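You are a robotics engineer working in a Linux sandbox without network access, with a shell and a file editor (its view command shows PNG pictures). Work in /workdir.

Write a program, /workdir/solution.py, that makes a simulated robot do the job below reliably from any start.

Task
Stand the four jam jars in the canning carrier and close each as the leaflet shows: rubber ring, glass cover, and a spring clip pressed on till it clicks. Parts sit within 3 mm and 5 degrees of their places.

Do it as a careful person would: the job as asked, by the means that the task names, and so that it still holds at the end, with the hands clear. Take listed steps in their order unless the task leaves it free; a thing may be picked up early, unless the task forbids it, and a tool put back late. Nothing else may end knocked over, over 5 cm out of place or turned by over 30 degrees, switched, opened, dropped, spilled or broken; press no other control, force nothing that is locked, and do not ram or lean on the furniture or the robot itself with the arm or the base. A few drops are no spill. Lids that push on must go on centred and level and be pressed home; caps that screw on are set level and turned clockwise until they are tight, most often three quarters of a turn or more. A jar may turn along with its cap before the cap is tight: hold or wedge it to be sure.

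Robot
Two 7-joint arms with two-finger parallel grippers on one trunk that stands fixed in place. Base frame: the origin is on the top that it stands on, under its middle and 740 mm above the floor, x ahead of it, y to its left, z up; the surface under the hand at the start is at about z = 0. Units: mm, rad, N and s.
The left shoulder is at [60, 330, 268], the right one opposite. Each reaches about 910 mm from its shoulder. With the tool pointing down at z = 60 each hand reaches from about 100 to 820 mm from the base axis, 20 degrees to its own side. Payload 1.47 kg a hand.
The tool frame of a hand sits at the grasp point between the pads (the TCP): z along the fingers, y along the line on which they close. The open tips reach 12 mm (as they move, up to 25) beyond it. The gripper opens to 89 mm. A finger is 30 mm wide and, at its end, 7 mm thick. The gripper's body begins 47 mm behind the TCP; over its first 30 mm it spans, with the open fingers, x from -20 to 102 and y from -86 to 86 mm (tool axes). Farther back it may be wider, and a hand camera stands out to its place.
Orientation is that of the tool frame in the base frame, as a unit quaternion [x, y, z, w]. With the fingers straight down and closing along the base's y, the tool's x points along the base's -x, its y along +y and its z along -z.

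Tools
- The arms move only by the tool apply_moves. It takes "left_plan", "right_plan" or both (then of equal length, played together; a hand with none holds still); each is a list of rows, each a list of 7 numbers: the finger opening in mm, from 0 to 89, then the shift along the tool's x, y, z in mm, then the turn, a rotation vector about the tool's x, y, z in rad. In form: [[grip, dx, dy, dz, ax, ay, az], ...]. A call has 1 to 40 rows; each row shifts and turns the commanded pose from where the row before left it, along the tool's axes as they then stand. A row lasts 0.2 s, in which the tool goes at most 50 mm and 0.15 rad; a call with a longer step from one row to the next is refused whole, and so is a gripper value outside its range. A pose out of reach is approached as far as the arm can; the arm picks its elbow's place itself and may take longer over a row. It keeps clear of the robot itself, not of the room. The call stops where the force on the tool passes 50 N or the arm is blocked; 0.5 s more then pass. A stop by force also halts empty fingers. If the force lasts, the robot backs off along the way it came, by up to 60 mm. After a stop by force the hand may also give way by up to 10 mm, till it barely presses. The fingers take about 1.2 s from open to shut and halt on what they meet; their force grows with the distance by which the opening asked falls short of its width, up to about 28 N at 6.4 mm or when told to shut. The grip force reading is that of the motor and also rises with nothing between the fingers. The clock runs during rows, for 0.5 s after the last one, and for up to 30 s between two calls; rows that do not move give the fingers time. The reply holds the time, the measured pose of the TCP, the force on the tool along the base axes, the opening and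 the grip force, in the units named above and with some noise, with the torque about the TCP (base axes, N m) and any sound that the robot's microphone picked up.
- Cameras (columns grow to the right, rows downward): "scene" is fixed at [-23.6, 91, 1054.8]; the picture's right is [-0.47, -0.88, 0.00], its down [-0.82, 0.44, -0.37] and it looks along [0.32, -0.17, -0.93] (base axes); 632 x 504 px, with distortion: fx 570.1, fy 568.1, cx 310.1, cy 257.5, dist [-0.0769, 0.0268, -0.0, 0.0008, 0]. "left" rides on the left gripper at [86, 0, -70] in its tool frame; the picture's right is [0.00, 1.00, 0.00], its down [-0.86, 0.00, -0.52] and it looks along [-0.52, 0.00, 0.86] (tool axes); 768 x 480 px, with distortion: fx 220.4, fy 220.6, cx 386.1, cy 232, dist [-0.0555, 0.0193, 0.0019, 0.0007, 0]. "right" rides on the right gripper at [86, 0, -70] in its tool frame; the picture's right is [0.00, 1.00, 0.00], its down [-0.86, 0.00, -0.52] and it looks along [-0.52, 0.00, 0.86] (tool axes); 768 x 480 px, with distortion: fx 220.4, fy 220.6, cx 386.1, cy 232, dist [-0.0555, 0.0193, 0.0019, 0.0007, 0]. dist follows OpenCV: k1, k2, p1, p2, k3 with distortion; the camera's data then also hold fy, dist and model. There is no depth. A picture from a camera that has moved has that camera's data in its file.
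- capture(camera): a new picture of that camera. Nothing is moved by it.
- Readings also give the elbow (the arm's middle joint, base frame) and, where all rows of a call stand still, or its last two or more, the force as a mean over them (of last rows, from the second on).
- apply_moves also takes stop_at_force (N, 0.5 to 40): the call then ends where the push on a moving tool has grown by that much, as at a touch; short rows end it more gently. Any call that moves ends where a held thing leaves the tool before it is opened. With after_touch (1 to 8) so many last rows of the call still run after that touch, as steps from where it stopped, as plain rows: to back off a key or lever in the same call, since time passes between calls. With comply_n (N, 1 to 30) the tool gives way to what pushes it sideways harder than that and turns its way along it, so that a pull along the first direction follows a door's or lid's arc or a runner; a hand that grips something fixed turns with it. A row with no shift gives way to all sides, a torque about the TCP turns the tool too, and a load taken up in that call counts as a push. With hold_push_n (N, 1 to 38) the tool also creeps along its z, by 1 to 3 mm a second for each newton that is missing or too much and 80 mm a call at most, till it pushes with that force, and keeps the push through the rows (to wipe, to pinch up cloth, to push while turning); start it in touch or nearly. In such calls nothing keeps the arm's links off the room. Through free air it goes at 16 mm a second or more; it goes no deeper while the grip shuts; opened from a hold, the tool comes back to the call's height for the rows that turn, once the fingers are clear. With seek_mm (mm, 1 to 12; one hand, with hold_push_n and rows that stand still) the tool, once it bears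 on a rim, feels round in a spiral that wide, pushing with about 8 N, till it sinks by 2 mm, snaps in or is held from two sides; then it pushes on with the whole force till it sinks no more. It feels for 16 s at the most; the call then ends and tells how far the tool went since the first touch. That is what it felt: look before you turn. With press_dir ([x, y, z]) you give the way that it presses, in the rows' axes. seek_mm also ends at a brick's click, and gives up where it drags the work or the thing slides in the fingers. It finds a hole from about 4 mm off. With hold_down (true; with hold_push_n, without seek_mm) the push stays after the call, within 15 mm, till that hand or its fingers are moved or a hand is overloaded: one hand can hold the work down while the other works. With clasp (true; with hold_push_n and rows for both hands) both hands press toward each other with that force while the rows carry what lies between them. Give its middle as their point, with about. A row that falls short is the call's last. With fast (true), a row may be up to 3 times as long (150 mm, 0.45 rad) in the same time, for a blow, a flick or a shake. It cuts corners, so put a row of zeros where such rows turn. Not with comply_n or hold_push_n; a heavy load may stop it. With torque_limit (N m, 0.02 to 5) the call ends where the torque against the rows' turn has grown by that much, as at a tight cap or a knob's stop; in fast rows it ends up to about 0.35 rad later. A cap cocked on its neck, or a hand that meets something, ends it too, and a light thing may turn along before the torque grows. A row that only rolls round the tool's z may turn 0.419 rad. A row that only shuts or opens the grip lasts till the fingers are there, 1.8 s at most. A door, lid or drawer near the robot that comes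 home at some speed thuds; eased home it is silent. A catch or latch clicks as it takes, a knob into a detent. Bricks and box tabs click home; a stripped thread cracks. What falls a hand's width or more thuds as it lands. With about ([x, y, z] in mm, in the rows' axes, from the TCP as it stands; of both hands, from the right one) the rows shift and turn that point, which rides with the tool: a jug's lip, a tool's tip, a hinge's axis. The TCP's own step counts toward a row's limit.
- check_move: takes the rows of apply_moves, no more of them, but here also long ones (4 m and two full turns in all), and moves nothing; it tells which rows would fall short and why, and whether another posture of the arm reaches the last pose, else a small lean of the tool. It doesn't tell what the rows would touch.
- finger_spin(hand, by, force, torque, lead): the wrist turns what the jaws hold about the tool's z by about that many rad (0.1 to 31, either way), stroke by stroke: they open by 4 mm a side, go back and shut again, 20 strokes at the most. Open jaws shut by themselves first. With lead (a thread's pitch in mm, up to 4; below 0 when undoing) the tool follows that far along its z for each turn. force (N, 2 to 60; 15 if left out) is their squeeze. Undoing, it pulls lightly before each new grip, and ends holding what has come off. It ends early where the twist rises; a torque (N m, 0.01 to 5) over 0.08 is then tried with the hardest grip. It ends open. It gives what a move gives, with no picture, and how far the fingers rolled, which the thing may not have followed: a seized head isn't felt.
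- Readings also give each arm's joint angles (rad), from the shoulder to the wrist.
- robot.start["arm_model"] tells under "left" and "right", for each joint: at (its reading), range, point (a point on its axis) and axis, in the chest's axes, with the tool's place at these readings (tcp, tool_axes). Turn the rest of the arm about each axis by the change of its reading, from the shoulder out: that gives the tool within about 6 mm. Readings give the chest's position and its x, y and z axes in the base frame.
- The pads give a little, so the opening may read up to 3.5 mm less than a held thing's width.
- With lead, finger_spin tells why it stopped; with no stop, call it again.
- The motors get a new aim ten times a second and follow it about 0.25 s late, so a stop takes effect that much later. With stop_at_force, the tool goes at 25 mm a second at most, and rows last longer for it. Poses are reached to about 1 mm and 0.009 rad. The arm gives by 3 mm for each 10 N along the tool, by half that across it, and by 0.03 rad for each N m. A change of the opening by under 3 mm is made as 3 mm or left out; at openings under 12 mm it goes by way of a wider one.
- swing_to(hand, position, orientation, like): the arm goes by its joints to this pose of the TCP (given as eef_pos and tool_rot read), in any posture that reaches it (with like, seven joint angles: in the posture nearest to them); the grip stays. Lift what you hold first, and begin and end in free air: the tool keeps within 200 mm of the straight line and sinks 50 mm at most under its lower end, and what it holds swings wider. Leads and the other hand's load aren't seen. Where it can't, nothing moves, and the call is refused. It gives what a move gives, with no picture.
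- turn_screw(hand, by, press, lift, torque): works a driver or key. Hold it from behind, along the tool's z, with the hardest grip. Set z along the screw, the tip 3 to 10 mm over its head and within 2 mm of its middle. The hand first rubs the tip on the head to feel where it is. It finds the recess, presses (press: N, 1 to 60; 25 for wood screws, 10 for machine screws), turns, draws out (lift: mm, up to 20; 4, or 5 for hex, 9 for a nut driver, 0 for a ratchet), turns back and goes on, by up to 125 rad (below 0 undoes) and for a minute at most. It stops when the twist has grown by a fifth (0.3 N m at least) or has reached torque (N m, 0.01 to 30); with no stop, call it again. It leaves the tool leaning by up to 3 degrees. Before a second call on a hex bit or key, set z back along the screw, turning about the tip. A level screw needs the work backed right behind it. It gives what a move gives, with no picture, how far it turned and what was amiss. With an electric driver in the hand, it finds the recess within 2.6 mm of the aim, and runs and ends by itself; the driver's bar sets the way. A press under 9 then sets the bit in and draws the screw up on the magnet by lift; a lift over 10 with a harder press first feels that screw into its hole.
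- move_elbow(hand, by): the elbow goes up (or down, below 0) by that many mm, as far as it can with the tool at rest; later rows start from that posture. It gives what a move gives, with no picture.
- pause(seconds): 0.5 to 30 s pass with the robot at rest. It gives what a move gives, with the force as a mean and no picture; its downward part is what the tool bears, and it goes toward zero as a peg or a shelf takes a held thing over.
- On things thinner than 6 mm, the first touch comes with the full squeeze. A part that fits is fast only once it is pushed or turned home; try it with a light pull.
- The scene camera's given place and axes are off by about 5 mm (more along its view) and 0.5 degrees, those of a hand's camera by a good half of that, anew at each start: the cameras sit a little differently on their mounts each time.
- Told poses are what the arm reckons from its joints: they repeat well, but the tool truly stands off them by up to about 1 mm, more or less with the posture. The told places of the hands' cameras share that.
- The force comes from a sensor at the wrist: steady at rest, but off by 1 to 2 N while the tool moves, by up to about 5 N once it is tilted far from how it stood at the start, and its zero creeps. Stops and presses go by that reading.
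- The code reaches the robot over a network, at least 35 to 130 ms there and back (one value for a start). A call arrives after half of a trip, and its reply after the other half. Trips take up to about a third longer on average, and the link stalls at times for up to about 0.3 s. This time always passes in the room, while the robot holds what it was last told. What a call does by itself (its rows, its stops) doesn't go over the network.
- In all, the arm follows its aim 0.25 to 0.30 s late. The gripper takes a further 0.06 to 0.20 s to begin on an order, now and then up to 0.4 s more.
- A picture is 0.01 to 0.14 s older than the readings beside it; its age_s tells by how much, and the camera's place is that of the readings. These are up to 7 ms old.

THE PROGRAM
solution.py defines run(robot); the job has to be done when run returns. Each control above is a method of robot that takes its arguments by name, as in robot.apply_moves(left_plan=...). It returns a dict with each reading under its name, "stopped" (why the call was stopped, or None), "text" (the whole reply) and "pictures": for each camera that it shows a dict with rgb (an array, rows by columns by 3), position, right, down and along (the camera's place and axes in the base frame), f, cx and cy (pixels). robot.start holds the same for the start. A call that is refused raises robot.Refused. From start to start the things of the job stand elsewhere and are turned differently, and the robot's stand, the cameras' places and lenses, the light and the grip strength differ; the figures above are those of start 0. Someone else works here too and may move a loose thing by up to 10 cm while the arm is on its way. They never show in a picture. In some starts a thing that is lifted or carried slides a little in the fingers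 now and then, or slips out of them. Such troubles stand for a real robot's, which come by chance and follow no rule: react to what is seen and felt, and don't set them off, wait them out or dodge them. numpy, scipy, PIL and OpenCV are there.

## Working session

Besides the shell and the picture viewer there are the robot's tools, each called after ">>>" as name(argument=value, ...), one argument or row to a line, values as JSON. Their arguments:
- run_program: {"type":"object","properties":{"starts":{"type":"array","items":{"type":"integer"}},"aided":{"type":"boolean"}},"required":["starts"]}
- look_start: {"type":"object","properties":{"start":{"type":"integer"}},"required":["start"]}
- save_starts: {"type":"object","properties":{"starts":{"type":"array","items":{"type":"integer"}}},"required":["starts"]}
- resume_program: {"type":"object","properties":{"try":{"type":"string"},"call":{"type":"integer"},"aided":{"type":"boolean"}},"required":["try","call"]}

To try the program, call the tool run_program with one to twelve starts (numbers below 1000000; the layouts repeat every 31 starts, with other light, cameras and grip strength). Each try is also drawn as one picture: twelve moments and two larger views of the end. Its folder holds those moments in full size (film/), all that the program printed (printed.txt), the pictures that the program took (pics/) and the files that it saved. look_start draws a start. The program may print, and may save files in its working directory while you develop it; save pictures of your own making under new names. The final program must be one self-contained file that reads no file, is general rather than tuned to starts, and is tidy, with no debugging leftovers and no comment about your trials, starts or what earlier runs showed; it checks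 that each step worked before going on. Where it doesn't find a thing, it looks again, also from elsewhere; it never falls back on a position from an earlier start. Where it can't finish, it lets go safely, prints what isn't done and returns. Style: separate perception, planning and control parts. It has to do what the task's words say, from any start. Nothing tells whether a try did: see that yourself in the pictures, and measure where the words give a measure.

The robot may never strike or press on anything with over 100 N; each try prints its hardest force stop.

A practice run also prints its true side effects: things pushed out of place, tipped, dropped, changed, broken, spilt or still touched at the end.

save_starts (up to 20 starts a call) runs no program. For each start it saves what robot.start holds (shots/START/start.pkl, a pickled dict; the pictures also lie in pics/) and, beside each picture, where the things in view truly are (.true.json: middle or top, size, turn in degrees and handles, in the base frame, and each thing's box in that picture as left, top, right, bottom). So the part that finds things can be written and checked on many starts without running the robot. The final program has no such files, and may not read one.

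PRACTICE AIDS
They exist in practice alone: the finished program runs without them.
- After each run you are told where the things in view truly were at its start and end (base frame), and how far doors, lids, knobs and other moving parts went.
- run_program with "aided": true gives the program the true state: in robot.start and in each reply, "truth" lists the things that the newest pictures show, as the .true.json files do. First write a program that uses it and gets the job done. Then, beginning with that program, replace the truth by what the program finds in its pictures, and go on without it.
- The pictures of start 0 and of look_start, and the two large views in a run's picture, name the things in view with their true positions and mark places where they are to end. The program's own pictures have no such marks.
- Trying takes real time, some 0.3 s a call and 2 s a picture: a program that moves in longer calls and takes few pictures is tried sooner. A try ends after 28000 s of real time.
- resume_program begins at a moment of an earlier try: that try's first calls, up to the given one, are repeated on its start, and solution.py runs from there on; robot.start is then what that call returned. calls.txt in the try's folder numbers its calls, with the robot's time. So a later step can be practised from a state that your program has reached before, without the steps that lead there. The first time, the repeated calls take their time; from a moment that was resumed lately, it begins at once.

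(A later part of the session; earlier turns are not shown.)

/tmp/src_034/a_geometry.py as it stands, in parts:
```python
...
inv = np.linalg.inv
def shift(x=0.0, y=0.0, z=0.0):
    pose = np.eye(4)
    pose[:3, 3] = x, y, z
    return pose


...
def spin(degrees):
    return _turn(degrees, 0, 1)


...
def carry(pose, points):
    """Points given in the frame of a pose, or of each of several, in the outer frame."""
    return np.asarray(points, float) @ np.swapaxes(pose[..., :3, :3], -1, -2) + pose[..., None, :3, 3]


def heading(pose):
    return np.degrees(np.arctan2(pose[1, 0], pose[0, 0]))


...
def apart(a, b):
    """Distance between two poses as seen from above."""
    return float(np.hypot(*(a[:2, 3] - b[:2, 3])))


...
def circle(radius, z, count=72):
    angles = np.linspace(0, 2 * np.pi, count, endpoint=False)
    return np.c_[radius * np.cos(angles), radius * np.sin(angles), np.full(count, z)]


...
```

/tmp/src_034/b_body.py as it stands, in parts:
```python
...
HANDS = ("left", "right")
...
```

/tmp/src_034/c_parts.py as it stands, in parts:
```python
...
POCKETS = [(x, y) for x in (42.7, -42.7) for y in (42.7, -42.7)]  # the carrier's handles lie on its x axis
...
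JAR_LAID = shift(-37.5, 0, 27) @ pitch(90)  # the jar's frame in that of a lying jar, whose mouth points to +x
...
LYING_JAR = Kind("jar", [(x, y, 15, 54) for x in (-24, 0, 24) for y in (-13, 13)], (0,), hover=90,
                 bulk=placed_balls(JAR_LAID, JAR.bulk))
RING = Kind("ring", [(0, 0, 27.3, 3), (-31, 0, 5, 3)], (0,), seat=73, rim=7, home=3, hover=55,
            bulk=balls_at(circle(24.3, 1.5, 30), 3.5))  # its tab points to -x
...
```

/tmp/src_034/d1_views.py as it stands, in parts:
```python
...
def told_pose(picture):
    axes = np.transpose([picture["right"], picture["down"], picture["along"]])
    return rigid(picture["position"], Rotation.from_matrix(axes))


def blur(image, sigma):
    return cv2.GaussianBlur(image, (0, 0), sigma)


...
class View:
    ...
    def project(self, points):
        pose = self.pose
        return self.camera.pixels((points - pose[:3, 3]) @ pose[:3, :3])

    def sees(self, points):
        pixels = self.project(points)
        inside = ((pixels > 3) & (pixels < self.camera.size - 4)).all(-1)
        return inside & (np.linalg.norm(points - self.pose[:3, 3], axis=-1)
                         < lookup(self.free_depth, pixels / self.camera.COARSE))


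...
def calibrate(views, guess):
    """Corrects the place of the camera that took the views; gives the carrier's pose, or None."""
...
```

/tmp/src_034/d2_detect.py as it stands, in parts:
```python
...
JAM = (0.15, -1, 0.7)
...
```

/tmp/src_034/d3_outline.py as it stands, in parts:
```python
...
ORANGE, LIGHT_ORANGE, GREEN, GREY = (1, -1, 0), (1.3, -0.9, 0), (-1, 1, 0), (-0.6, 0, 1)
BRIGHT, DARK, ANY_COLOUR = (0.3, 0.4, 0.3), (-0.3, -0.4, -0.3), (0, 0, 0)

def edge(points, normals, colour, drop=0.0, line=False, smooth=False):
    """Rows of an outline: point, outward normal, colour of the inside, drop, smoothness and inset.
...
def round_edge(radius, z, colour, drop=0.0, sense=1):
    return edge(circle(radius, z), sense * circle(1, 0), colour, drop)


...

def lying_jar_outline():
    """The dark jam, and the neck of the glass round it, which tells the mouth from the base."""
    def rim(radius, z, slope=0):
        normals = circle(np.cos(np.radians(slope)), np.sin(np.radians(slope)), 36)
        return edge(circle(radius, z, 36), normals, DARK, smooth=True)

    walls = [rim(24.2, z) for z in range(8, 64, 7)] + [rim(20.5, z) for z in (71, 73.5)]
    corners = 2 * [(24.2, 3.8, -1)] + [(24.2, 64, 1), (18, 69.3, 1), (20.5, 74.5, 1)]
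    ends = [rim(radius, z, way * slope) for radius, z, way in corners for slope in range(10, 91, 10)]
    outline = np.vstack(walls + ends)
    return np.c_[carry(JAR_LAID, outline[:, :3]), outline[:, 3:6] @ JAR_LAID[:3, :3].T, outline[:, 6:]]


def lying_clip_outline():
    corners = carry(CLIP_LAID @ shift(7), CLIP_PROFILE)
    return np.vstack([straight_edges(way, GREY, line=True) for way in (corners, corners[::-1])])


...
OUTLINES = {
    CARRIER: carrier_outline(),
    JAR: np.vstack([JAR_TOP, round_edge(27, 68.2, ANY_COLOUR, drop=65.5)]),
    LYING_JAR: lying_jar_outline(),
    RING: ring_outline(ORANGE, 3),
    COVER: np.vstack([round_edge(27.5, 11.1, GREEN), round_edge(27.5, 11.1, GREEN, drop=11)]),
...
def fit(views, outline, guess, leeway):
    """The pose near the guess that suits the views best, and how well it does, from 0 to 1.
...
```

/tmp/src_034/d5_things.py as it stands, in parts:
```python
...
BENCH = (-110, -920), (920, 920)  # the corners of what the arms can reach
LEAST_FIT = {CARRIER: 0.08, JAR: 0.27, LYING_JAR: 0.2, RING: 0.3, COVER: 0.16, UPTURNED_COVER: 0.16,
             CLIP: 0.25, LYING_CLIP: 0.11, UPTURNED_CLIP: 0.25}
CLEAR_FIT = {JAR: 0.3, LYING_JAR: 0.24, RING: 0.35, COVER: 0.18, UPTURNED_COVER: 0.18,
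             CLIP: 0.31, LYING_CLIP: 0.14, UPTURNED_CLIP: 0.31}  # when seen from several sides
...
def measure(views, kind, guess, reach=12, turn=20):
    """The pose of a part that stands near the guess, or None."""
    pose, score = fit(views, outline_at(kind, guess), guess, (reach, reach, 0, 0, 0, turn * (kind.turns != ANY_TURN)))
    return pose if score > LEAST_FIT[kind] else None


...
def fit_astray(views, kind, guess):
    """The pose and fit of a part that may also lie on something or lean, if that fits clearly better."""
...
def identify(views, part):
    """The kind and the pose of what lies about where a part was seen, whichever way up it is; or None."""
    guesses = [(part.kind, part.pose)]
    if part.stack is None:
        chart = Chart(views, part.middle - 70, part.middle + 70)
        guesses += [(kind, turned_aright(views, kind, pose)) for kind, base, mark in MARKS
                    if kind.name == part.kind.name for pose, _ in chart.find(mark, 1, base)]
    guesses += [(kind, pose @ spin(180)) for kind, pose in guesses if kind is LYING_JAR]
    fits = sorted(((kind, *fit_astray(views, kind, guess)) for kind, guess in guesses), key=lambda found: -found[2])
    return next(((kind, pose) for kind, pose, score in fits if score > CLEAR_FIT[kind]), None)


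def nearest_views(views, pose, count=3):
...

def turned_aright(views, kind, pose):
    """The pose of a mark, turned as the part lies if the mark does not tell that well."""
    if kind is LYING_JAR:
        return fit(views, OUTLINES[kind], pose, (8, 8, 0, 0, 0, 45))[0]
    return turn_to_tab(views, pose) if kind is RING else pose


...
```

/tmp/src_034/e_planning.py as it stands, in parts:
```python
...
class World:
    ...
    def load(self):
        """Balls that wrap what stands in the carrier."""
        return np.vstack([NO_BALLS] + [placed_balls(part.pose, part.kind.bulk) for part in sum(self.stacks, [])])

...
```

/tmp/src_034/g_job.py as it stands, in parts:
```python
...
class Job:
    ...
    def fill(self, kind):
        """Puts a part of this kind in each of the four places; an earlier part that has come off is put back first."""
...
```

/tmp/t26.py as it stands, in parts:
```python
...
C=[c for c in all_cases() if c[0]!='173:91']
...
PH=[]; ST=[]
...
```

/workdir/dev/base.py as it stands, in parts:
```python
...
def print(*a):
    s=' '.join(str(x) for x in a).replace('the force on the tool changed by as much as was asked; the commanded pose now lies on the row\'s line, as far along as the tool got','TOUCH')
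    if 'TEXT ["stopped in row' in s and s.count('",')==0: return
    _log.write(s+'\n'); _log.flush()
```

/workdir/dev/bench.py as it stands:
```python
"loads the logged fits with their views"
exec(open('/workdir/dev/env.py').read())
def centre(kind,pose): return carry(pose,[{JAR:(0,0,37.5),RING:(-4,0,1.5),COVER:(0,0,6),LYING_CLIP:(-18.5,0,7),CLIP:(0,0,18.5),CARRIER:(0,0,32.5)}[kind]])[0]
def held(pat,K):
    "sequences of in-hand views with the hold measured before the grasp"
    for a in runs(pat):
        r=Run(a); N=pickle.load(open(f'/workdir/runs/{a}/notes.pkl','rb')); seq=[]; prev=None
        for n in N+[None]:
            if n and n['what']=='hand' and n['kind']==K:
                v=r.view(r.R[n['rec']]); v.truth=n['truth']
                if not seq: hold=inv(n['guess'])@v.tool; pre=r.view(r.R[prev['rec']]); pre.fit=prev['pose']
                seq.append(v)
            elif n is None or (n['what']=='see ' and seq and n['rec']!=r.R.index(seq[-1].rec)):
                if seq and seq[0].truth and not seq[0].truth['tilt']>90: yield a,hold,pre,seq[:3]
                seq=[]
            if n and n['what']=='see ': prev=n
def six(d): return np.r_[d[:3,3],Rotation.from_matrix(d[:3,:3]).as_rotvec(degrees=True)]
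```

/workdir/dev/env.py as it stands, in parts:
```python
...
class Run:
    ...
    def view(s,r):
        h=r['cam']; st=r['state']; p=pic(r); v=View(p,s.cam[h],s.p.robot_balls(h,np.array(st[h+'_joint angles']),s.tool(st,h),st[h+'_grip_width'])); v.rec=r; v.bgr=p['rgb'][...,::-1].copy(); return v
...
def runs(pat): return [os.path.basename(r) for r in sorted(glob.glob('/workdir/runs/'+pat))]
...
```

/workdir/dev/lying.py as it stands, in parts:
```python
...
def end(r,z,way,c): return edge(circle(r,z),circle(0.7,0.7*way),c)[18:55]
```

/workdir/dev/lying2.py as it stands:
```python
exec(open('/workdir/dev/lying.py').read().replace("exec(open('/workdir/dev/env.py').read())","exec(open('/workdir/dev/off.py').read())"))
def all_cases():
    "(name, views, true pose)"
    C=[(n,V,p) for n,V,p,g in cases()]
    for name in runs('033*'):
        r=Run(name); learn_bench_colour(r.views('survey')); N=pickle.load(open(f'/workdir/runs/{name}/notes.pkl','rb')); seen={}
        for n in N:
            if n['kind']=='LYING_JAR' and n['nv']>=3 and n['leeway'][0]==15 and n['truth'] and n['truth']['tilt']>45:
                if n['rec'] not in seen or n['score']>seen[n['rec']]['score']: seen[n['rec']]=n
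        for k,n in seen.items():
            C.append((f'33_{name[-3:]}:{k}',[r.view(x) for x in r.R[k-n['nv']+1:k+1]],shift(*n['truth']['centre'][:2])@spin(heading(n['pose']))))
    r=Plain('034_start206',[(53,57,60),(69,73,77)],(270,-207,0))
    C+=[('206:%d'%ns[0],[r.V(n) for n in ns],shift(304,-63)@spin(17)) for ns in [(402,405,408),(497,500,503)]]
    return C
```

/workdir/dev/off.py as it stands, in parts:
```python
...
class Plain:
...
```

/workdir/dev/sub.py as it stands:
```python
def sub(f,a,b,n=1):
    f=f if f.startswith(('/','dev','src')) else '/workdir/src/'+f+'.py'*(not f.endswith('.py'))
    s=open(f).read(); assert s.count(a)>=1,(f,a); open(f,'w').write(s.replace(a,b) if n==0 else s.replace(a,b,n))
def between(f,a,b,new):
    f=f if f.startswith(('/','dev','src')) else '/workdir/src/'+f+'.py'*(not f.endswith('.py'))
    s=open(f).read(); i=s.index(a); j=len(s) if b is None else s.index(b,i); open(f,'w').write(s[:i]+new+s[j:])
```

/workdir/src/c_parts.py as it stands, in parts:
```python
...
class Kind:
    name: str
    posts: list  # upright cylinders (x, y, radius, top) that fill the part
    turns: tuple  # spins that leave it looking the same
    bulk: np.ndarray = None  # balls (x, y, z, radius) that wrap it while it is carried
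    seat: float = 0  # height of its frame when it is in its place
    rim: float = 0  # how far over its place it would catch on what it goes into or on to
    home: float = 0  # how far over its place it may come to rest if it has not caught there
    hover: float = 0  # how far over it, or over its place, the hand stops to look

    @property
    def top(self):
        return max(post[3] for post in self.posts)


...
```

View /workdir/view/a.png

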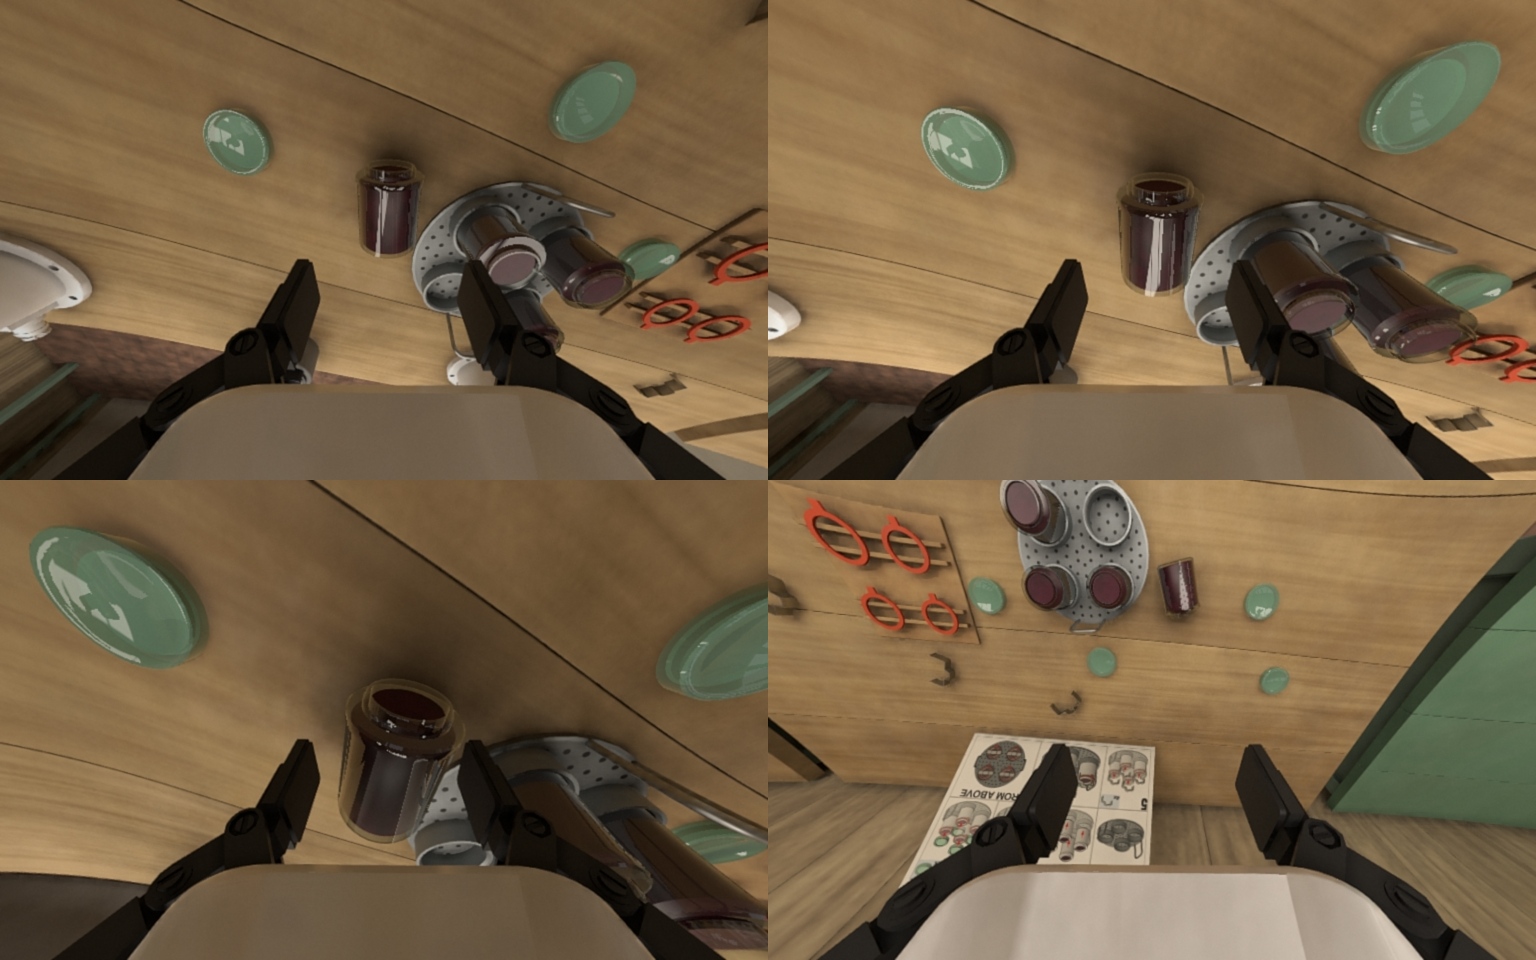

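```bash
cd /workdir && cat > /tmp/e1.py <<'EOF'
exec(open('/workdir/dev/sub.py').read())
between('d3_outline','def lying_jar_outline','def lying_clip_outline','''def lying_jar_outline():
    """The jam, which shows much better than the glass round it."""
    def rim(radius, z, slope=0):
        normals = circle(np.cos(np.radians(slope)), np.sin(np.radians(slope)), 36)
        return edge(circle(radius, z, 36), normals, DARK_JAM, smooth=True)

    corners = [(24.2, 3.8, range(-90, 0, 10)), (24.2, 63, range(10, 50, 10)), (17, 69.3, range(50, 100, 10))]
    outline = np.vstack([rim(24.2, z) for z in range(6, 63, 3)]
                        + [rim(radius, z, slope) for radius, z, slopes in corners for slope in slopes])
    return np.c_[carry(JAR_LAID, outline[:, :3]), outline[:, 3:6] @ JAR_LAID[:3, :3].T, outline[:, 6:]]


''')
sub('d3_outline','BRIGHT, DARK, ANY_COLOUR = (0.3, 0.4, 0.3), (-0.3, -0.4, -0.3), (0, 0, 0)','BRIGHT, DARK, DARK_JAM, ANY_COLOUR = (0.3, 0.4, 0.3), (-0.3, -0.4, -0.3), (-0.15, -1.2, 0.5), (0, 0, 0)')
EOF
cat dev/sub.py; python3 /tmp/e1.py; sed -n '/def lying_jar_outline/,/def lying_clip_outline/p' src/d3_outline.py
cat > /tmp/t28.py <<'EOF'
src=open('/tmp/t26.py').read().split('def outline')[0]; exec(src)
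O=OUTLINES[LYING_JAR]
out=np.array([fit_astray(V,LYING_JAR,p@shift(2,-2)@spin(t))[1] for n,V,p in C[::2] for t in (0,180)]); print('true',np.sort(out).round(2))
print('phantoms',np.sort([max(fit(V,O,g@spin(t),(15,15,0,0,0,20))[1] for t in (0,45,90,135)) for n,V,g in PH+ST]).round(2))
H=[]
for name in runs('033*'):
    r=Run(name); N=pickle.load(open(f'/workdir/runs/{name}/notes.pkl','rb'))
    for n in N:
        if n['kind']=='LYING_JAR' and n['nv']==1 and n['leeway'][0]==12 and n['truth'] and n['truth']['tilt']>45:
            H.append((r.view(r.R[n['rec']]),shift(*n['truth']['centre'][:2])@spin(heading(n['pose']))))
r=Plain('034_start206',[(53,57,60),(69,73,77)],(270,-207,0))
H+=[(r.V(n,78),shift(304.3,-63)@spin(17)) for n in (427,429,519,521)]
out=[]
for v,p in H:
    q,s=fit([v],O,p@shift(2,-1)@spin(3),(12,12,0,0,0,20)); out.append((s,*(inv(p)@q)[:2,3],heading(inv(p)@q)))
print(np.array(out).round(2).T)
EOF
time python3 /tmp/t28.py
```

```text
def sub(f,a,b,n=1):
    f=f if f.startswith(('/','dev','src')) else '/workdir/src/'+f+'.py'*(not f.endswith('.py'))
    s=open(f).read(); assert s.count(a)>=1,(f,a); open(f,'w').write(s.replace(a,b) if n==0 else s.replace(a,b,n))
def between(f,a,b,new):
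    f=f if f.startswith(('/','dev','src')) else '/workdir/src/'+f+'.py'*(not f.endswith('.py'))
    s=open(f).read(); i=s.index(a); j=len(s) if b is None else s.index(b,i); open(f,'w').write(s[:i]+new+s[j:])
def lying_jar_outline():
    """The jam, which shows much better than the glass round it."""
    def rim(radius, z, slope=0):
        normals = circle(np.cos(np.radians(slope)), np.sin(np.radians(slope)), 36)
        return edge(circle(radius, z, 36), normals, DARK_JAM, smooth=True)

    corners = [(24.2, 3.8, range(-90, 0, 10)), (24.2, 63, range(10, 50, 10)), (17, 69.3, range(50, 100, 10))]
    outline = np.vstack([rim(24.2, z) for z in range(6, 63, 3)]
                        + [rim(radius, z, slope) for radius, z, slopes in corners for slope in slopes])
    return np.c_[carry(JAR_LAID, outline[:, :3]), outline[:, 3:6] @ JAR_LAID[:3, :3].T, outline[:, 6:]]


def lying_clip_outline():
cal (array([ 271.42, -209.19]), np.float64(5.2))
cal (array([ 270.67, -208.53]), np.float64(4.9))
cal (array([ 271.42, -209.19]), np.float64(5.2))
cal (array([ 270.67, -208.53]), np.float64(4.9))
36 3
true [0.3  0.33 0.33 0.34 0.35 0.35 0.35 0.36 0.37 0.37 0.38 0.38 0.39 0.39 0.39 0.39 0.4  0.41 0.41 0.41 0.42 0.42 0.42 0.43 0.43 0.44 0.44 0.44 0.44 0.44 0.44 0.45 0.46
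 0.47 0.47 0.47 0.48 0.48]
phantoms [0.03 0.04 0.04 0.05 0.05 0.05 0.05 0.05 0.05 0.06 0.06 0.06 0.06 0.06 0.06 0.07 0.07 0.07 0.08 0.08 0.08 0.08 0.09 0.09 0.1  0.1  0.11 0.12 0.12 0.12 0.13 0.14 0.14
 0.14 0.16 0.16 0.18 0.19 0.24]
cal (array([ 271.42, -209.19]), np.float64(5.2))
cal (array([ 270.67, -208.53]), np.float64(4.9))
[[ 0.34  0.31  0.35  0.37  0.42  0.44  0.42  0.43  0.38  0.48  0.42  0.43  0.36  0.33  0.35  0.38  0.33  0.4   0.4   0.41  0.41  0.39  0.42  0.4   0.41  0.38  0.37
   0.34  0.34  0.45  0.45  0.5   0.55  0.47  0.48  0.46  0.48  0.47  0.47]
 [ 0.28  0.78  0.5   0.98  0.04  0.15 -1.3  -1.21 -1.8  -1.17  0.82  0.26  2.25  2.52  0.11  0.18  1.42  1.49 -0.68 -1.54  0.11 -0.91  1.53  0.5   0.51  0.68  0.53
  -0.84 -0.26 -1.09 -0.74  0.22  0.52 -1.63 -1.62  0.4   0.65  0.05 -0.03]
 [-0.64  2.14 -3.93 -2.51  0.15 -0.1  -1.07 -0.82 -0.2   0.34 -1.46 -1.24  1.82 -1.27  0.75  1.26  3.43  2.03 -0.49 -0.23 -0.2   0.1   0.33 -0.03  0.62 -0.67 -1.53
  -4.1  -2.72 -1.21 -1.29 -0.44 -0.53 -0.49 -0.74 -0.98 -0.97  0.85  0.5 ]
 [ 4.79 -6.16  0.01  1.71 -1.08 -1.48 -3.07  0.01  4.59  0.01 -2.58 -1.28 -5.46  3.1  -1.78 -1.78  0.51 -1.58  1.11 -2.18  0.01 -2.87 -0.39  0.01 -1.78 -0.09  1.81
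  -2.18  1.71 -2.87  0.01 -0.48  0.51 -1.68  0.41  1.11  1.21  2.1   2.  ]]
real	3m53.066s
user	3m38.893s
sys	0m17.943s
```

```bash
cd /workdir && cat > /tmp/t29.py <<'EOF'
exec(open('/workdir/dev/lying2.py').read())
C=[c for c in all_cases() if c[0]!='173:91']
def outline(colour,corners,walls):
    def rim(radius, z, slope=0):
        normals = circle(np.cos(np.radians(slope)), np.sin(np.radians(slope)), 36)
        return edge(circle(radius, z, 36), normals, colour, smooth=True)
    o=np.vstack([rim(24.2,z) for z in walls]+[rim(r,z,s) for r,z,a,b in corners for s in range(a,b+1,10)])
    return np.c_[carry(JAR_LAID, o[:, :3]), o[:, 3:6] @ JAR_LAID[:3, :3].T, o[:, 6:]]
var={'now':OUTLINES[LYING_JAR]}
for k,O in var.items():
    out=[]
    for name,V,p in C:
        q,s=fit(V,O,p,(8,8,0,0,0,25)); q,s=fit(V,O,q,(8,8,0,0,0,5)); q2,s2=fit(V,O,q@spin(180),(8,8,0,0,0,5)); out.append((s,s-s2))
    print(k,np.array(out).T.round(3),flush=True)
EOF
time python3 /tmp/t29.py
```

```text
cal (array([ 271.42, -209.19]), np.float64(5.2))
cal (array([ 270.67, -208.53]), np.float64(4.9))
now [[0.39 0.41 0.44 0.44 0.42 0.39 0.47 0.39 0.44 0.38 0.39 0.47 0.45 0.44 0.43 0.43 0.42 0.41 0.44 0.41 0.48 0.42 0.39 0.38 0.47 0.46 0.43 0.43 0.45 0.42 0.41 0.38 0.48
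  0.48 0.47 0.43 0.44]
 [0.09 0.06 0.12 0.05 0.09 0.1  0.04 0.01 0.08 0.01 0.01 0.07 0.06 0.03 0.07 0.05 0.05 0.07 0.08 0.1  0.08 0.05 0.02 0.   0.03 0.08 0.08 0.04 0.04 0.06 0.06 0.06 0.03
  0.09 0.06 0.12 0.12]]
real	0m53.404s
user	0m50.240s
sys	0m3.369s
```

```bash
cd /workdir && cat > /tmp/e2.py <<'EOF'
exec(open('/workdir/dev/sub.py').read())
sub('d1_views','''    @property
    def pose(self):
        return self.told @ self.camera.correction
''','''    def silhouette(self, points):
        """For each pixel, how much of it the convex body with these corners would fill."""
        corners = cv2.convexHull(np.int32(np.round(16 * self.project(points))))
        return cv2.fillConvexPoly(np.zeros(self.brightness.shape, np.uint8), corners, 255, cv2.LINE_AA, 4) / 255

    @property
    def pose(self):
        return self.told @ self.camera.correction
''')
sub('d5_things','''    fits = sorted(((kind, *fit_astray(views, kind, guess)) for kind, guess in guesses), key=lambda found: -found[2])
    return next(((kind, pose) for kind, pose, score in fits if score > CLEAR_FIT[kind]), None)
''','''    fits = sorted(((kind, *fit_astray(views, kind, guess)) for kind, guess in guesses), key=lambda found: -found[2])
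    return next(((kind, turn_to_mouth(views, pose) if kind is LYING_JAR else pose)
                 for kind, pose, score in fits if score > CLEAR_FIT[kind]), None)
''')
sub('d5_things','''def turned_aright(''','''def turn_to_mouth(views, pose):
    """The pose of a lying jar, turned so that its mouth points to +x; the jam tapers toward that end."""
    jam = carry(JAR_LAID, np.vstack([circle(24.2, 3.8), circle(24.2, 61), circle(14, 70)]))
    options = [pose @ spin(turn) @ shift(x) for turn in (0, 180) for x in range(-6, 7)]
    scores = np.zeros(len(options))
    for view in (view for view in views if view.sees(carry(pose, jam)).all()):
        hue = blur((view.log - view.camera.bench_colour) @ np.float32(JAM), 0.7)
        body = view.silhouette(carry(pose, jam)) > 0.5
        likeness = np.clip(hue / np.median(hue[body]), 0, 1) - 0.4
        scores += [(likeness * view.silhouette(carry(option, jam))).sum() / body.sum() for option in options]
    return options[scores.argmax()] if scores.any() else pose


def turned_aright(''')
sub('d5_things','JAR: 0.27, LYING_JAR: 0.2,','JAR: 0.27, LYING_JAR: 0.24,')
sub('d5_things','JAR: 0.3, LYING_JAR: 0.24,','JAR: 0.3, LYING_JAR: 0.28,')
EOF
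python3 /tmp/e2.py; cat > /tmp/t30.py <<'EOF'
exec(open('/workdir/dev/lying2.py').read())
C=[c for c in all_cases() if c[0]!='173:91']
import inspect
code=open('/workdir/src/d5_things.py').read(); code=code[code.index('def turn_to_mouth'):code.index('def turned_aright')].replace('return options[scores.argmax()] if scores.any() else pose','return 1000*(scores[:13].max()-scores[13:].max())/len(views)')
P=[(V,fit(V,OUTLINES[LYING_JAR],p,(4,4,0,0,0,25))[0]) for n,V,p in C]
for a,b in [('',''),('circle(24.2, 61), circle(14, 70)','circle(24.2, 59), circle(11, 71)'),('- 0.4','- 0.45')]:
    exec(code.replace(a,b) if a else code); t=time.time()
    m=np.array([turn_to_mouth(V,p) for V,p in P]); print(b,m.round(1),round(m.mean()/m.std(),2),round((time.time()-t)/len(P),2),flush=True)
EOF
time python3 /tmp/t30.py
```

```text
cal (array([ 271.42, -209.19]), np.float64(5.2))
cal (array([ 270.67, -208.53]), np.float64(4.9))
 [ 6.8  6.6  8.2  9.6  7.5  5.6 11.6  8.9  8.7  7.1  9.4 11.5 13.4  8.7 11.7 10.9  5.7 11.2  8.8  6.1  9.5 12.6  6.2  8.6 12.8  7.1 11.1 13.4 10.1  8.  11.7  9.3  9.1
  5.3  9.8 16.4 16.9] 3.46 0.13
circle(24.2, 59), circle(11, 71) [ 8.5  9.5 11.3 12.  11.7  7.9 16.5 12.6 13.3  8.9 11.6 16.2 17.1 11.6 16.5 14.2  6.6 15.9 11.1  8.5 13.5 15.9  7.7 11.8 17.7 10.2 15.8 17.3 13.4 11.2 15.8 10.2 12.1
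  7.7 12.8 22.7 24.1] 3.31 0.14
- 0.45 [ 6.3  6.6  7.6 11.3  6.8  4.7 12.9 10.3  6.8  8.4 10.3 12.4 14.7 10.2 10.6 12.4  7.3 10.1  9.8  5.6 10.1 14.2  7.  10.2 14.2  6.9 10.1 14.9 11.7  7.6 13.1 11.4 10.6
  5.3 10.6 16.3 15.4] 3.32 0.14
real	0m42.566s
user	0m41.246s
sys	0m1.431s
```

```bash
cd /workdir && cat >> dev/off.py <<'EOF'
CARRIERS={206:(271,-209,5),207:(271,-4,-18),208:(165,-156,169),209:(167,156,92),210:(223,49,93),211:(269,-35,-5),212:(253,141,147),213:(190,-19,86),214:(331,41,-179),215:(210,52,-9),216:(239,-79,-95),217:(243,-74,-159)}
def plain(run,carrier):
    r=Plain(run,[],carrier); r.N=sorted(k for k in r.F if isinstance(k,int)); r.T={}
    for n in r.N:
        p=json.load(open(r.F[n][:-3]+'json')); r.T[n]=told_pose(p)@inv(r.cam['left' if 'left' in r.F[n] else 'right'].mount)
    for h in HANDS:
        ns=[n for n in r.N[:26] if h in r.F[n] and abs(r.T[n][2,3]-160)<3][:3]
        c=calibrate([r.V(n) for n in ns],r.carrier)
        if c is not None: r.carrier=c
    return r
EOF
cat > /tmp/t31.py <<'EOF'
exec(open('/workdir/dev/off.py').read())
MOUTH=round_edge(18, 74.7, ANY_COLOUR, drop=4.7, sense=-1)
for s,c in CARRIERS.items():
    r=plain(f'034_start{s}',c); out=[]
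    for a,b in zip(r.N,r.N[1:]):
        if b-a>20 and 140<r.T[b][2,3]<165 and apart(r.T[b],r.carrier)<120:
            v=r.V(b,20); g=r.T[b]@shift(41); 
            k=min((r.carrier@shift(x,y) for x,y in POCKETS),key=lambda p:apart(p,g))
            if apart(k,g)>22 or apart(k,r.T[b])<20: continue
            g=shift(*k[:2,3],73)@spin(heading(r.T[b])); p=measure([v],RING,g,8,15)
            if p is None: out.append(f'{b}:none'); continue
            j,sc=fit([v],MOUTH,shift(*p[:2,3],5),(5,5,0,0,0,0)); out.append('%d: %.1f (%.1f)'%(b,apart(j,p),apart(p,k)))
    print(s,*out,sep='  ',flush=True)
for name in runs('029*')+runs('030*')+runs('031*'):
    r=Run(name); N=pickle.load(open(f'/workdir/runs/{name}/notes.pkl','rb')); out=[]
    for n in N:
        if n['kind']=='RING' and n['seated'] and n['nv']==1 and n['what']=='see ' and n['truth'] and n['guess'][2,3]>60 and n['leeway'][0]==8:
            v=r.view(r.R[n['rec']]); j,sc=fit([v],MOUTH,shift(*n['pose'][:2,3],5),(5,5,0,0,0,0)); out.append('%.1f'%apart(j,n['pose'])+('*%d'%n['truth']['tilt'] if n['truth']['tilt'] else ''))
    print(name,*out,flush=True)
EOF
time python3 /tmp/t31.py
```

```text
206  634: 0.3 (1.1)
207  292: 0.5 (3.4)  354: 0.7 (3.4)  416: 0.7 (3.0)  464: 0.6 (3.1)
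208  325: 0.7 (0.4)  373: 0.7 (0.9)  439: 0.4 (1.8)  487: 0.8 (2.0)
209  301: 0.6 (1.1)  352: 0.8 (1.0)  408: 0.2 (2.1)  1204: 1.2 (1.7)  1256: 0.7 (2.0)
210  300: 0.2 (1.1)  349: 0.7 (1.6)  396: 0.6 (1.8)  443: 1.0 (0.6)
211  315: 0.8 (0.4)  363: 0.7 (0.9)  409: 0.3 (1.2)  476: 0.3 (2.1)
212  310: 0.5 (3.0)  358: 0.4 (3.3)  405: 1.0 (1.7)  450: 1.2 (1.3)
213  297: 0.6 (1.6)  384: 0.3 (2.4)  433: 0.2 (2.7)  482: 0.5 (1.9)
214  293: 0.7 (1.9)  340: 0.9 (1.9)  424: 0.5 (3.4)  471: 0.1 (2.7)
215  303: 0.5 (1.7)  349: 0.4 (3.0)  398: 0.6 (2.2)  446: 0.7 (3.2)
216  348: 0.8 (2.4)  473: 1.3 (1.2)  533: 0.6 (3.0)  621: 1.3 (4.6)
217  361: 0.7 (2.1)  409: 0.6 (1.1)  457: 0.8 (2.1)  529: 0.5 (2.7)  584: 0.3 (0.8)
029_start157 1.3 0.3 1.2 1.5 0.7 0.4 0.5 0.5 0.8 0.5 0.5 0.6 0.5 1.0 0.6
029_start159 0.3 0.4 1.2 0.9 0.2 0.3 1.2 0.7 0.2 0.5 0.3 0.2 2.1*9 2.4*11 0.6 3.1*18
029_start161 0.5 0.9 0.8 0.3 0.6 0.5 0.7 1.0 0.5 0.5 0.1 0.3 1.1 0.3 0.1 0.2
029_start166 0.7 0.3 0.1 0.5 1.4*16 1.1 0.8 0.5 0.4 1.4 0.6 0.6 0.4 0.5 0.5 0.4 0.3 0.2
030_start157 0.9 1.0 0.4 1.2 1.0 0.6 0.0 1.0 0.9 1.2 0.7 0.4 0.9 1.0 0.9 0.8 0.5
030_start159 0.5 0.5 0.4 0.6 0.1 0.5 0.4 0.2 0.5 0.2 0.3 0.2 1.0 1.2 0.9 1.0
030_start161 0.4 1.0 0.7 0.5 0.9 1.1 1.2 0.9 0.5 0.7 0.1 0.9 1.0 0.7 0.5 0.4 0.4
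030_start170
030_start171
030_start172
031_start170
031_start171
031_start172
031_start173
real	0m43.971s
user	0m41.442s
sys	0m2.041s
```

```bash
cd /workdir && for k in jar ring cover; do python3 dev/t_insp.py '02[5-8]*' $k | tail -8; done; cat dev/score.py | head -60; ls runs/034_start216/film
```

```text
025_start106 294 PLACED meas 1.4 true 2.2 jar 2.2 err 0.8 z 43.0 tilt 0
025_start114 102 PLACED meas 1.3 true 2.6 jar 2.6 err 0.8 z 43.0 tilt 0
027_start139 199 ASKEW meas 2.7 true 0.2 jar 0.2 err 1.5 z 43.0 tilt 0
96 mean [1.14 1.15 1.15 1.05] p95 [2.07 1.99 1.99 1.77] corr 0.18
027_start150 296 PLACED meas 1.2 true 4.7 jar 1.0 err 0.4 z 75.0 tilt 0
027_start150 326 PLACED meas 1.1 true 6.5 jar 1.0 err 0.8 z 75.0 tilt 0
027_start150 378 PLACED meas 0.5 true 7.1 jar 1.4 err 0.9 z 75.0 tilt 0
027_start153 256 PLACED meas 0.7 true 3.7 jar 1.9 err 1.0 z 75.0 tilt 0
027_start153 287 PLACED meas 1.3 true 5.9 jar 0.5 err 1.5 z 75.0 tilt 0
027_start153 317 PLACED meas 0.9 true 6.2 jar 1.3 err 1.7 z 75.0 tilt 0
027_start153 347 PLACED meas 0.5 true 3.7 jar 1.5 err 1.0 z 75.0 tilt 0
89 mean [1.05 5.21 1.24 1.11] p95 [1.98 6.8  1.9  1.94] corr 0.48
026_start122 527 ASKEW meas 2.4 true 1.0 jar 0.5 err 1.9 z 82.0 tilt 0
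026_start124 782 PLACED meas 0.2 true 2.3 jar 1.7 err 1.1 z 82.0 tilt 0
027_start139 550 PLACED meas 2.0 true 2.3 jar 1.0 err 1.8 z 82.0 tilt 0
027_start140 612 PLACED meas 1.8 true 2.8 jar 1.6 err 1.8 z 82.0 tilt 0
027_start150 434 PLACED meas 1.9 true 2.4 jar 1.4 err 1.3 z 82.0 tilt 0
027_start150 489 PLACED meas 0.9 true 3.1 jar 1.0 err 0.9 z 82.0 tilt 0
027_start153 376 PLACED meas 1.3 true 2.6 jar 1.9 err 1.4 z 82.0 tilt 0
68 mean [1.29 1.72 1.16 1.05] p95 [2.42 2.9  2.02 2.08] corr 0.1
"score.py PAT: offsets at the last capture that shows the parts (aided runs)"
import sys,glob,pickle,numpy as np
def wrap(a,p): return (a+p/2)%p-p/2
for d in sorted(glob.glob('/workdir/runs/'+sys.argv[1])):
    try: R=pickle.load(open(d+'/rec.pkl','rb'))
    except Exception: continue
    T=R[-1]['truth'] or []
    C=[t for t in T if 'carrier' in t['name']]
    if not C: continue
    c=np.array(C[0]['centre'][:2]); a=np.radians(C[0]['yaw']); Rm=np.array([[np.cos(a),-np.sin(a)],[np.sin(a),np.cos(a)]])
    out={}
    for t in T:
        p=Rm.T@(np.array(t['centre'][:2])-c)
        if t is C[0] or np.abs(p).max()>70 or t['centre'][2]<40: continue
        q=p-42.7*np.sign(p); n=t['name'].split()[-1]
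        if n=='ring': q[1]-=4.5*np.sign(q[1])
        out.setdefault(n,[]).append('%.1f'%np.hypot(*q)+('/%d'%wrap(t['yaw']-C[0]['yaw'],180) if n in('ring','clip') else '')+('t%d'%t['tilt'] if t['tilt'] else ''))
    print(d.split('/')[-1],'  '.join(k+' '+' '.join(v) for k,v in out.items()))
00_0s.png
01_38s.png
02_80s.png
03_152s.png
04_211s.png
05_319s.png
06_449s.png
07_629s.png
08_871s.png
09_1021s.png
10_1196s.png
11_1344s.png
```

```bash
cd /workdir && python3 dev/score.py '02[5-8]*'; cat runs/034_start216/printed.txt | head; cat truth.py | head -20
```

```text
025_start106 jar 1.0 1.2 1.2 0.8  ring 1.4/-6 1.4/-1 0.7/1 1.0/0  cover 1.2 1.6 2.5 1.0  clip 0.8/1 1.2/0 1.0/-1
025_start107 jar 1.8 2.0 1.2 1.7  ring 2.1/1 2.2/0 2.4/1 0.8/0  cover 2.7 2.4 1.2 3.0  clip 1.2/0 1.8/0 2.0/0
025_start110 jar 1.8 1.2 1.1 1.6  ring 1.5/0 0.7/0 2.7/1 0.1/0  cover 2.5 2.6 2.1
025_start111 jar 1.6 0.4 1.0 1.6  ring 1.1/1 1.7/-2 1.6/-2 1.4/0  cover 1.8 2.6 1.0 0.4  clip 1.6/1 1.0/0 0.4/0
025_start112 jar 1.6 1.7 2.1 1.6  ring 0.8/-1 1.8/0 2.8/0 2.4/0  cover 2.6 1.6 3.1 2.6  clip 1.6/0 2.1/0 1.6/-1
025_start113 jar 2.3 0.9 0.8 1.2  ring 2.0/0 3.0/1 1.6/0 1.3/0  cover 2.5 1.8 1.9 2.8  clip 1.2/-1 0.8/-1 2.3/-1
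025_start114 jar 1.6 1.3 1.0 1.3  ring 2.0/2 0.9/0 1.5/-2 0.9/1  cover 1.3 0.6 1.9 0.5  clip 4.7/0 1.3/0 1.3/0
025_start117 jar 1.0 0.4 1.3 1.9  ring 2.9/-2 0.9/-1 2.1/-1 2.6/-1  cover 2.3 2.8 1.8 2.7  clip 1.3/-1 0.4/-1 1.9/-1
026_start118 jar 0.9 0.8 0.3 0.8  ring 0.4/0 2.3/1 0.8/0 0.8/0  cover 0.8 1.2 0.3 0.8  clip 0.9/0 0.8/-1
026_start121 jar 0.6 1.1 1.1 1.0  ring 0.7/0 1.5/-1 1.1/2 1.4/0  cover 2.0 1.1 1.6 1.0  clip 1.1/0
026_start122 jar 0.5 0.5 0.5 1.0  ring 0.9/-1 1.4/0 1.1/0  cover 1.0 1.0 1.5
026_start124 jar 1.7 0.5 0.5 1.9  ring 2.1/5 1.5/0 0.7/-11 0.4/0  cover 1.9 1.2 1.7
026_start128 jar 0.8 2.1 1.4 0.8  ring 2.5/3 1.5/3 0.6/-1 2.2/-2  cover 1.1 2.1
026_start129 jar 0.6 0.7 0.7 0.6  ring 0.4/0 0.8/-1
026_start130 jar 1.9 1.0 0.4 0.8  ring 0.2/-1 1.3/-1
027_start131 jar 0.7 0.6 1.5
027_start134 jar 1.2 1.4 0.3 1.1  ring 1.2/1 0.7/0 1.4/1
027_start135 jar 1.8 1.3 1.5 1.3  ring 1.8/0 2.3/0t180 1.3/0
027_start136 jar 1.3 0.9 1.4 1.9  ring 2.7/-1 2.1/0t6 1.9/0
027_start139 jar 2.0 2.4 0.2 1.2  ring 1.4/0 1.7/1 1.2/0 2.7/2  cover 2.9 1.1 3.0 0.2  clip 2.0/1 2.4/1 0.2/0
027_start140 jar 0.6 1.0 0.6 1.6  ring 1.2/1 2.4/1 0.9/2 1.8/0  cover 1.9 0.4 1.6 1.6  clip 1.0/0 0.6/-1 1.6/0
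027_start150 jar 0.4 1.0 2.0 1.4  ring 1.0/2 2.2/0 1.6/1 1.7/2  cover 0.6 1.4 1.0 1.4  clip 2.0/1 1.4/1 1.0/1
027_start153 jar 0.5 2.2 1.3 2.2  ring 1.4/2 3.0/2 1.8/1 1.8/-5  cover 1.9 1.7 3.2  clip 2.2/0 0.5/0
028_start157 
028_start159 
028_start161 
028_start166 
import json,glob
def truth(i):
    out={}
    for c in ('scene','left','right'):
        for t in json.load(open(f'/workdir/shots/{i}/pics/000_{c}.true.json'))['things']:
            out[(t['name'],tuple(t['centre']))]=t
    return list(out.values())
if __name__=='__main__':
    import pickle
    for i in range(40):
        T=truth(i)
        s=pickle.load(open(f'shots/{i}/start.pkl','rb'))
        print('---',i,s['left_eef_pos'],s['right_eef_pos'],s['chest position'], s['arm_model']['left']['point'][0])
        for n in sorted(set(t['name'] for t in T)):
            print('  ',n,[ (*map(int,t['centre']),int(t['yaw']),t['tilt']) for t in T if t['name']==n], set(tuple(t['size']) for t in T if t['name']==n))
```

```bash
cd /workdir && cat dev/t_bias.py | head -40; cat > /tmp/t32.py <<'EOF'
import sys,glob,pickle,re,numpy as np
from scipy.spatial.transform import Rotation
np.set_printoptions(precision=2,suppress=True)
for kind in ('jar','cover'):
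  rows=[]
  for d in sorted(glob.glob('/workdir/runs/02[4-9]*')+glob.glob('/workdir/runs/03[013]*')):
    try: R={r['n']:r for r in pickle.load(open(d+'/rec.pkl','rb'))}
    except Exception: continue
    n=0; first=None
    for l in open(d+'/log.txt'):
        w=l.split()
        if w and w[0].isdigit() and w[1]=='capture':
            n=int(w[0]); first=first or n
        if w[:1]==['HIGH']: first=None
        if w[:2] in(['PLACED',kind],['ASKEW',kind]) and first:
            r=R[first]; T=r['truth']
            if not T: continue
            C=[t for t in T if 'carrier' in t['name']]
            if not C: continue
            C=C[0]; a=np.radians(C['yaw']); Rm=np.array([[np.cos(a),-np.sin(a)],[np.sin(a),np.cos(a)]])
            tool=np.array(r['state'][r['cam']+'_eef_pos'][:2]); M=Rotation.from_quat(r['state'][r['cam']+'_tool_rot']).as_matrix(); y=M[:2,1]/np.linalg.norm(M[:2,1]); x=np.array([-y[1],y[0]])
            S=[t for t in T if {'jar':'jam'}.get(kind,kind) in t['name'] and t['centre'][2]>40]
            if not S: continue
            t=min(S,key=lambda t:np.linalg.norm(t['centre'][:2]-tool))
            J=min([j for j in T if 'jam' in j['name']],key=lambda j:np.linalg.norm(np.subtract(j['centre'],t['centre'])[:2]))
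            def off(t):
                p=Rm.T@(np.array(t['centre'][:2])-C['centre'][:2]); o=Rm@(p-42.7*np.sign(p)); return o@x,o@y
            rows.append((*off(t),*off(J),r['cam']=='left',np.degrees(np.arcsin(M[2,0])),int(d.split('/')[-1][:3])))
  A=np.array(rows); print(kind,len(A),'mean',A[:,:4].mean(0),'sd',A[:,:4].std(0),'rel jar sd',(A[:,:2]-A[:,2:4]).std(0))
  for h in (0,1): B=A[A[:,4]==h]; print('  hand',h,len(B),B[:,:2].mean(0),B[:,:2].std(0))
  for lo,hi in ((-90,-5),(-5,5),(5,90)): B=A[(A[:,5]>lo)&(A[:,5]<hi)]; print('  tilt',lo,hi,len(B),B[:,:2].mean(0) if len(B) else '')
  for k in np.unique(A[:,6]): B=A[A[:,6]==k]; print('  run',k,len(B),B[:,:2].mean(0),B[:,:2].std(0))
EOF
python3 /tmp/t32.py
```

```text
import sys,glob,pickle,re,numpy as np
from scipy.spatial.transform import Rotation
np.set_printoptions(precision=2,suppress=True,linewidth=170)
NAME=dict(jar='jam jar',ring='sealing',cover='cover')
rows={}
for d in sorted(sum((glob.glob('/workdir/runs/'+p) for p in sys.argv[1:]),[])):
    R={r['n']:r for r in pickle.load(open(d+'/rec.pkl','rb'))}
    L=open(d+'/log.txt').read().split('\n'); caps=[]; errs=[]
    for i,l in enumerate(L):
        w=l.split()
        if not w: continue
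        if w[0]=='MOVE': tilt=int(w[w.index('tilt')+1]); nudges=0
        if w[0]=='HIGH': nudges+=1; first=len(caps); ne=len(errs)
        if len(w)>1 and w[1]=='capture': caps.append(int(w[0]))
        m=re.match(r'\s+(see|hand) +(\w+) s .* err (\[.*?\])',l)
        if m: errs.append((m[1],m[2],np.array(eval(m[3]))))
        if w[0] in('PLACED','ASKEW') and w[1] in NAME:
            r=R[caps[first]]; T=r['truth']; h=r['cam']; M=Rotation.from_quat(r['state'][h+'_tool_rot']).as_matrix(); p=np.array(r['state'][h+'_eef_pos'])
            y=M[:2,1]/np.linalg.norm(M[:2,1]); x=np.array([-y[1],y[0]]); x*=np.sign(x@M[:2,0]); B=np.array([x,y])
            C=[t for t in T if 'carrier' in t['name']]
            S=[t for t in T if NAME[w[1]] in t['name'] and t['centre'][2]>40]
            if not C or not S: continue
            t=min(S,key=lambda t:np.linalg.norm(t['centre'][:2]-p[:2])); 
            if w[1]=='ring': t=min(S,key=lambda t:np.linalg.norm(t['centre'][:2]-p[:2]+x*42))
            c=np.array(C[0]['centre'][:2]); a=np.radians(C[0]['yaw']); Rm=np.array([[np.cos(a),-np.sin(a)],[np.sin(a),np.cos(a)]])
            q=Rm.T@(np.array(t['centre'][:2])-c); off=q-42.7*np.sign(q)
            if w[1]=='ring': off[1]-=4.5*np.sign(off[1])
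            J=min([t for t in T if 'jam jar' in t['name']],key=lambda u:np.linalg.norm(np.array(u['centre'][:2])-t['centre'][:2]))
            jq=Rm.T@(np.array(J['centre'][:2])-c); joff=jq-42.7*np.sign(jq)
            eh=[e[2][:2] for e in errs[:ne] if e[0]=='hand'][-1]; es=[e[2][:2] for e in errs[:ne] if e[0]=='see'][-1]; ea=errs[ne][2][:2]
            rows.setdefault((w[1],tilt if w[1]!='ring' else tilt>10),[]).append(np.r_[B@Rm@off,B@Rm@(off-joff),B@eh,B@es,B@(eh-es),B@(ea-es),nudges])
print('            nominal  | to jar | hand err | support err | hand-support | after-support | nudges')
for k in sorted(rows):
    a=np.array(rows[k]); print(k,len(a)); print('   mean',a.mean(0)); print('   std ',a.std(0))
jar 208 mean [-0.09 -0.1  -0.09 -0.1 ] sd [0.95 0.81 0.95 0.81] rel jar sd [0. 0.]
  hand 0 45 [-0.09 -0.02] [0.88 0.88]
  hand 1 163 [-0.09 -0.12] [0.97 0.79]
  tilt -90 -5 3 [ 0.33 -0.15]
  tilt -5 5 194 [-0.09 -0.1 ]
  tilt 5 90 11 [-0.22 -0.04]
  run 24.0 32 [0.02 0.03] [1.05 0.77]
  run 25.0 32 [ 0.05 -0.2 ] [1.03 0.77]
  run 26.0 32 [-0.4  -0.13] [0.9  0.85]
  run 27.0 32 [-0.03  0.03] [0.89 0.76]
  run 29.0 18 [ 0.07 -0.11] [0.92 0.98]
  run 30.0 24 [ 0.2  -0.15] [0.94 0.78]
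  run 31.0 14 [-0.17 -0.08] [0.76 0.84]
  run 33.0 24 [-0.46 -0.2 ] [0.76 0.79]
cover 102 mean [0.58 0.28 0.36 0.16] sd [1.3  1.14 0.86 0.83] rel jar sd [0.71 0.76]
  hand 0 55 [0.7  0.48] [1.25 0.94]
  hand 1 47 [0.43 0.04] [1.34 1.3 ]
  tilt -90 -5 8 [-0.58  0.47]
  tilt -5 5 93 [0.67 0.26]
  tilt 5 90 1 [ 0.99 -0.  ]
  run 24.0 34 [0.63 0.32] [1.13 1.24]
  run 25.0 33 [1.08 0.44] [1.3 1.1]
  run 26.0 19 [-0.26 -0.22] [0.97 1.02]
  run 27.0 16 [0.42 0.43] [1.42 0.98]
```

```bash
cd /workdir && python3 -c "
import pickle
R=pickle.load(open('runs/033_start170/rec.pkl','rb'))
for t in R[-1]['truth'][:3]: print(t)
"; sed -n 1,60p dev/seated.py; cat dev/t_cal.py | head -40
```

```text
{'name': 'canning carrier', 'centre': [435.0, 31.0, 33.0], 'size': [206.0, 196.0, 65.0], 'yaw': 169.0, 'tilt': 0, 'foot_top_z': [0.0, 65.0]}
{'name': 'fresh jam jar', 'centre': [487.0, 64.0, 43.0], 'size': [54.0, 54.0, 75.0], 'yaw': -36.0, 'tilt': 0, 'foot_top_z': [5.0, 80.0]}
{'name': 'rubber sealing ring', 'centre': [288.0, -159.0, 17.0], 'size': [55.0, 63.0, 3.0], 'yaw': -88.0, 'tilt': 0, 'foot_top_z': [15.0, 18.0]}
exec(open('/workdir/dev/bench.py').read())
def seated(pat,K,step=1):
    "views of a part in its place, with the fitted pose and the truth"
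    for a in runs(pat):
        r=Run(a); N=pickle.load(open(f'/workdir/runs/{a}/notes.pkl','rb')); learn_bench_colour(r.views('survey')[:12]); k=globals()[K]
        for i,n in list(enumerate(N))[::step]:
            t=n['truth']
            if n['what']=='see ' and n['kind']==K and n['nv']==1 and abs(n['guess'][2,3]-k.seat)<1 and t and abs(t['foot_top_z'][0]-k.seat)<1.5 and np.linalg.norm(centre(k,n['guess'])-t['centre'])<6:
                v=r.view(r.R[n['rec']]); h=[m for m in N[max(0,i-3):i] if m['rec']==n['rec'] and m['what']=='hand']
                if h: v=v.past(placed_balls(h[0]['pose'],globals()[h[0]['kind']].bulk))
                v.n=n; v.run=a; v.held=h[0]['kind'] if h else None; yield v
exec(open('/workdir/dev/env.py').read())
DEBUG=len(sys.argv)>2
for run in runs(sys.argv[1]):
    r=Run(run); K=[t for t in r.truth() if t.kind is CARRIER][0].pose; out={}
    for h in HANDS:
        r.cam[h].correction=np.eye(4); V=r.views('calib',h); t=time.time()
        c=calibrate(V,shift(*(K[:3,3]+[6,-6,0])))
        if c is None: print(run,h,'FAIL'); continue
        C=r.cam[h].correction; out[h]=C; M=[match_holes(v,c,1.0) for v in V]
        print(run,h[0],C[:3,3],Rotation.from_matrix(C[:3,:3]).as_rotvec(degrees=True),'err',(c-K)[:2,3],round(wrap(heading(c)-heading(K),180),1),[len(m[0]) for m in M],np.array([np.std(v.project(carry(c,m[0]))-m[1]) for v,m in zip(V,M)]),round(time.time()-t,1))
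    pickle.dump(out,open(f'/workdir/runs/{run}/cal.pkl','wb'))
```

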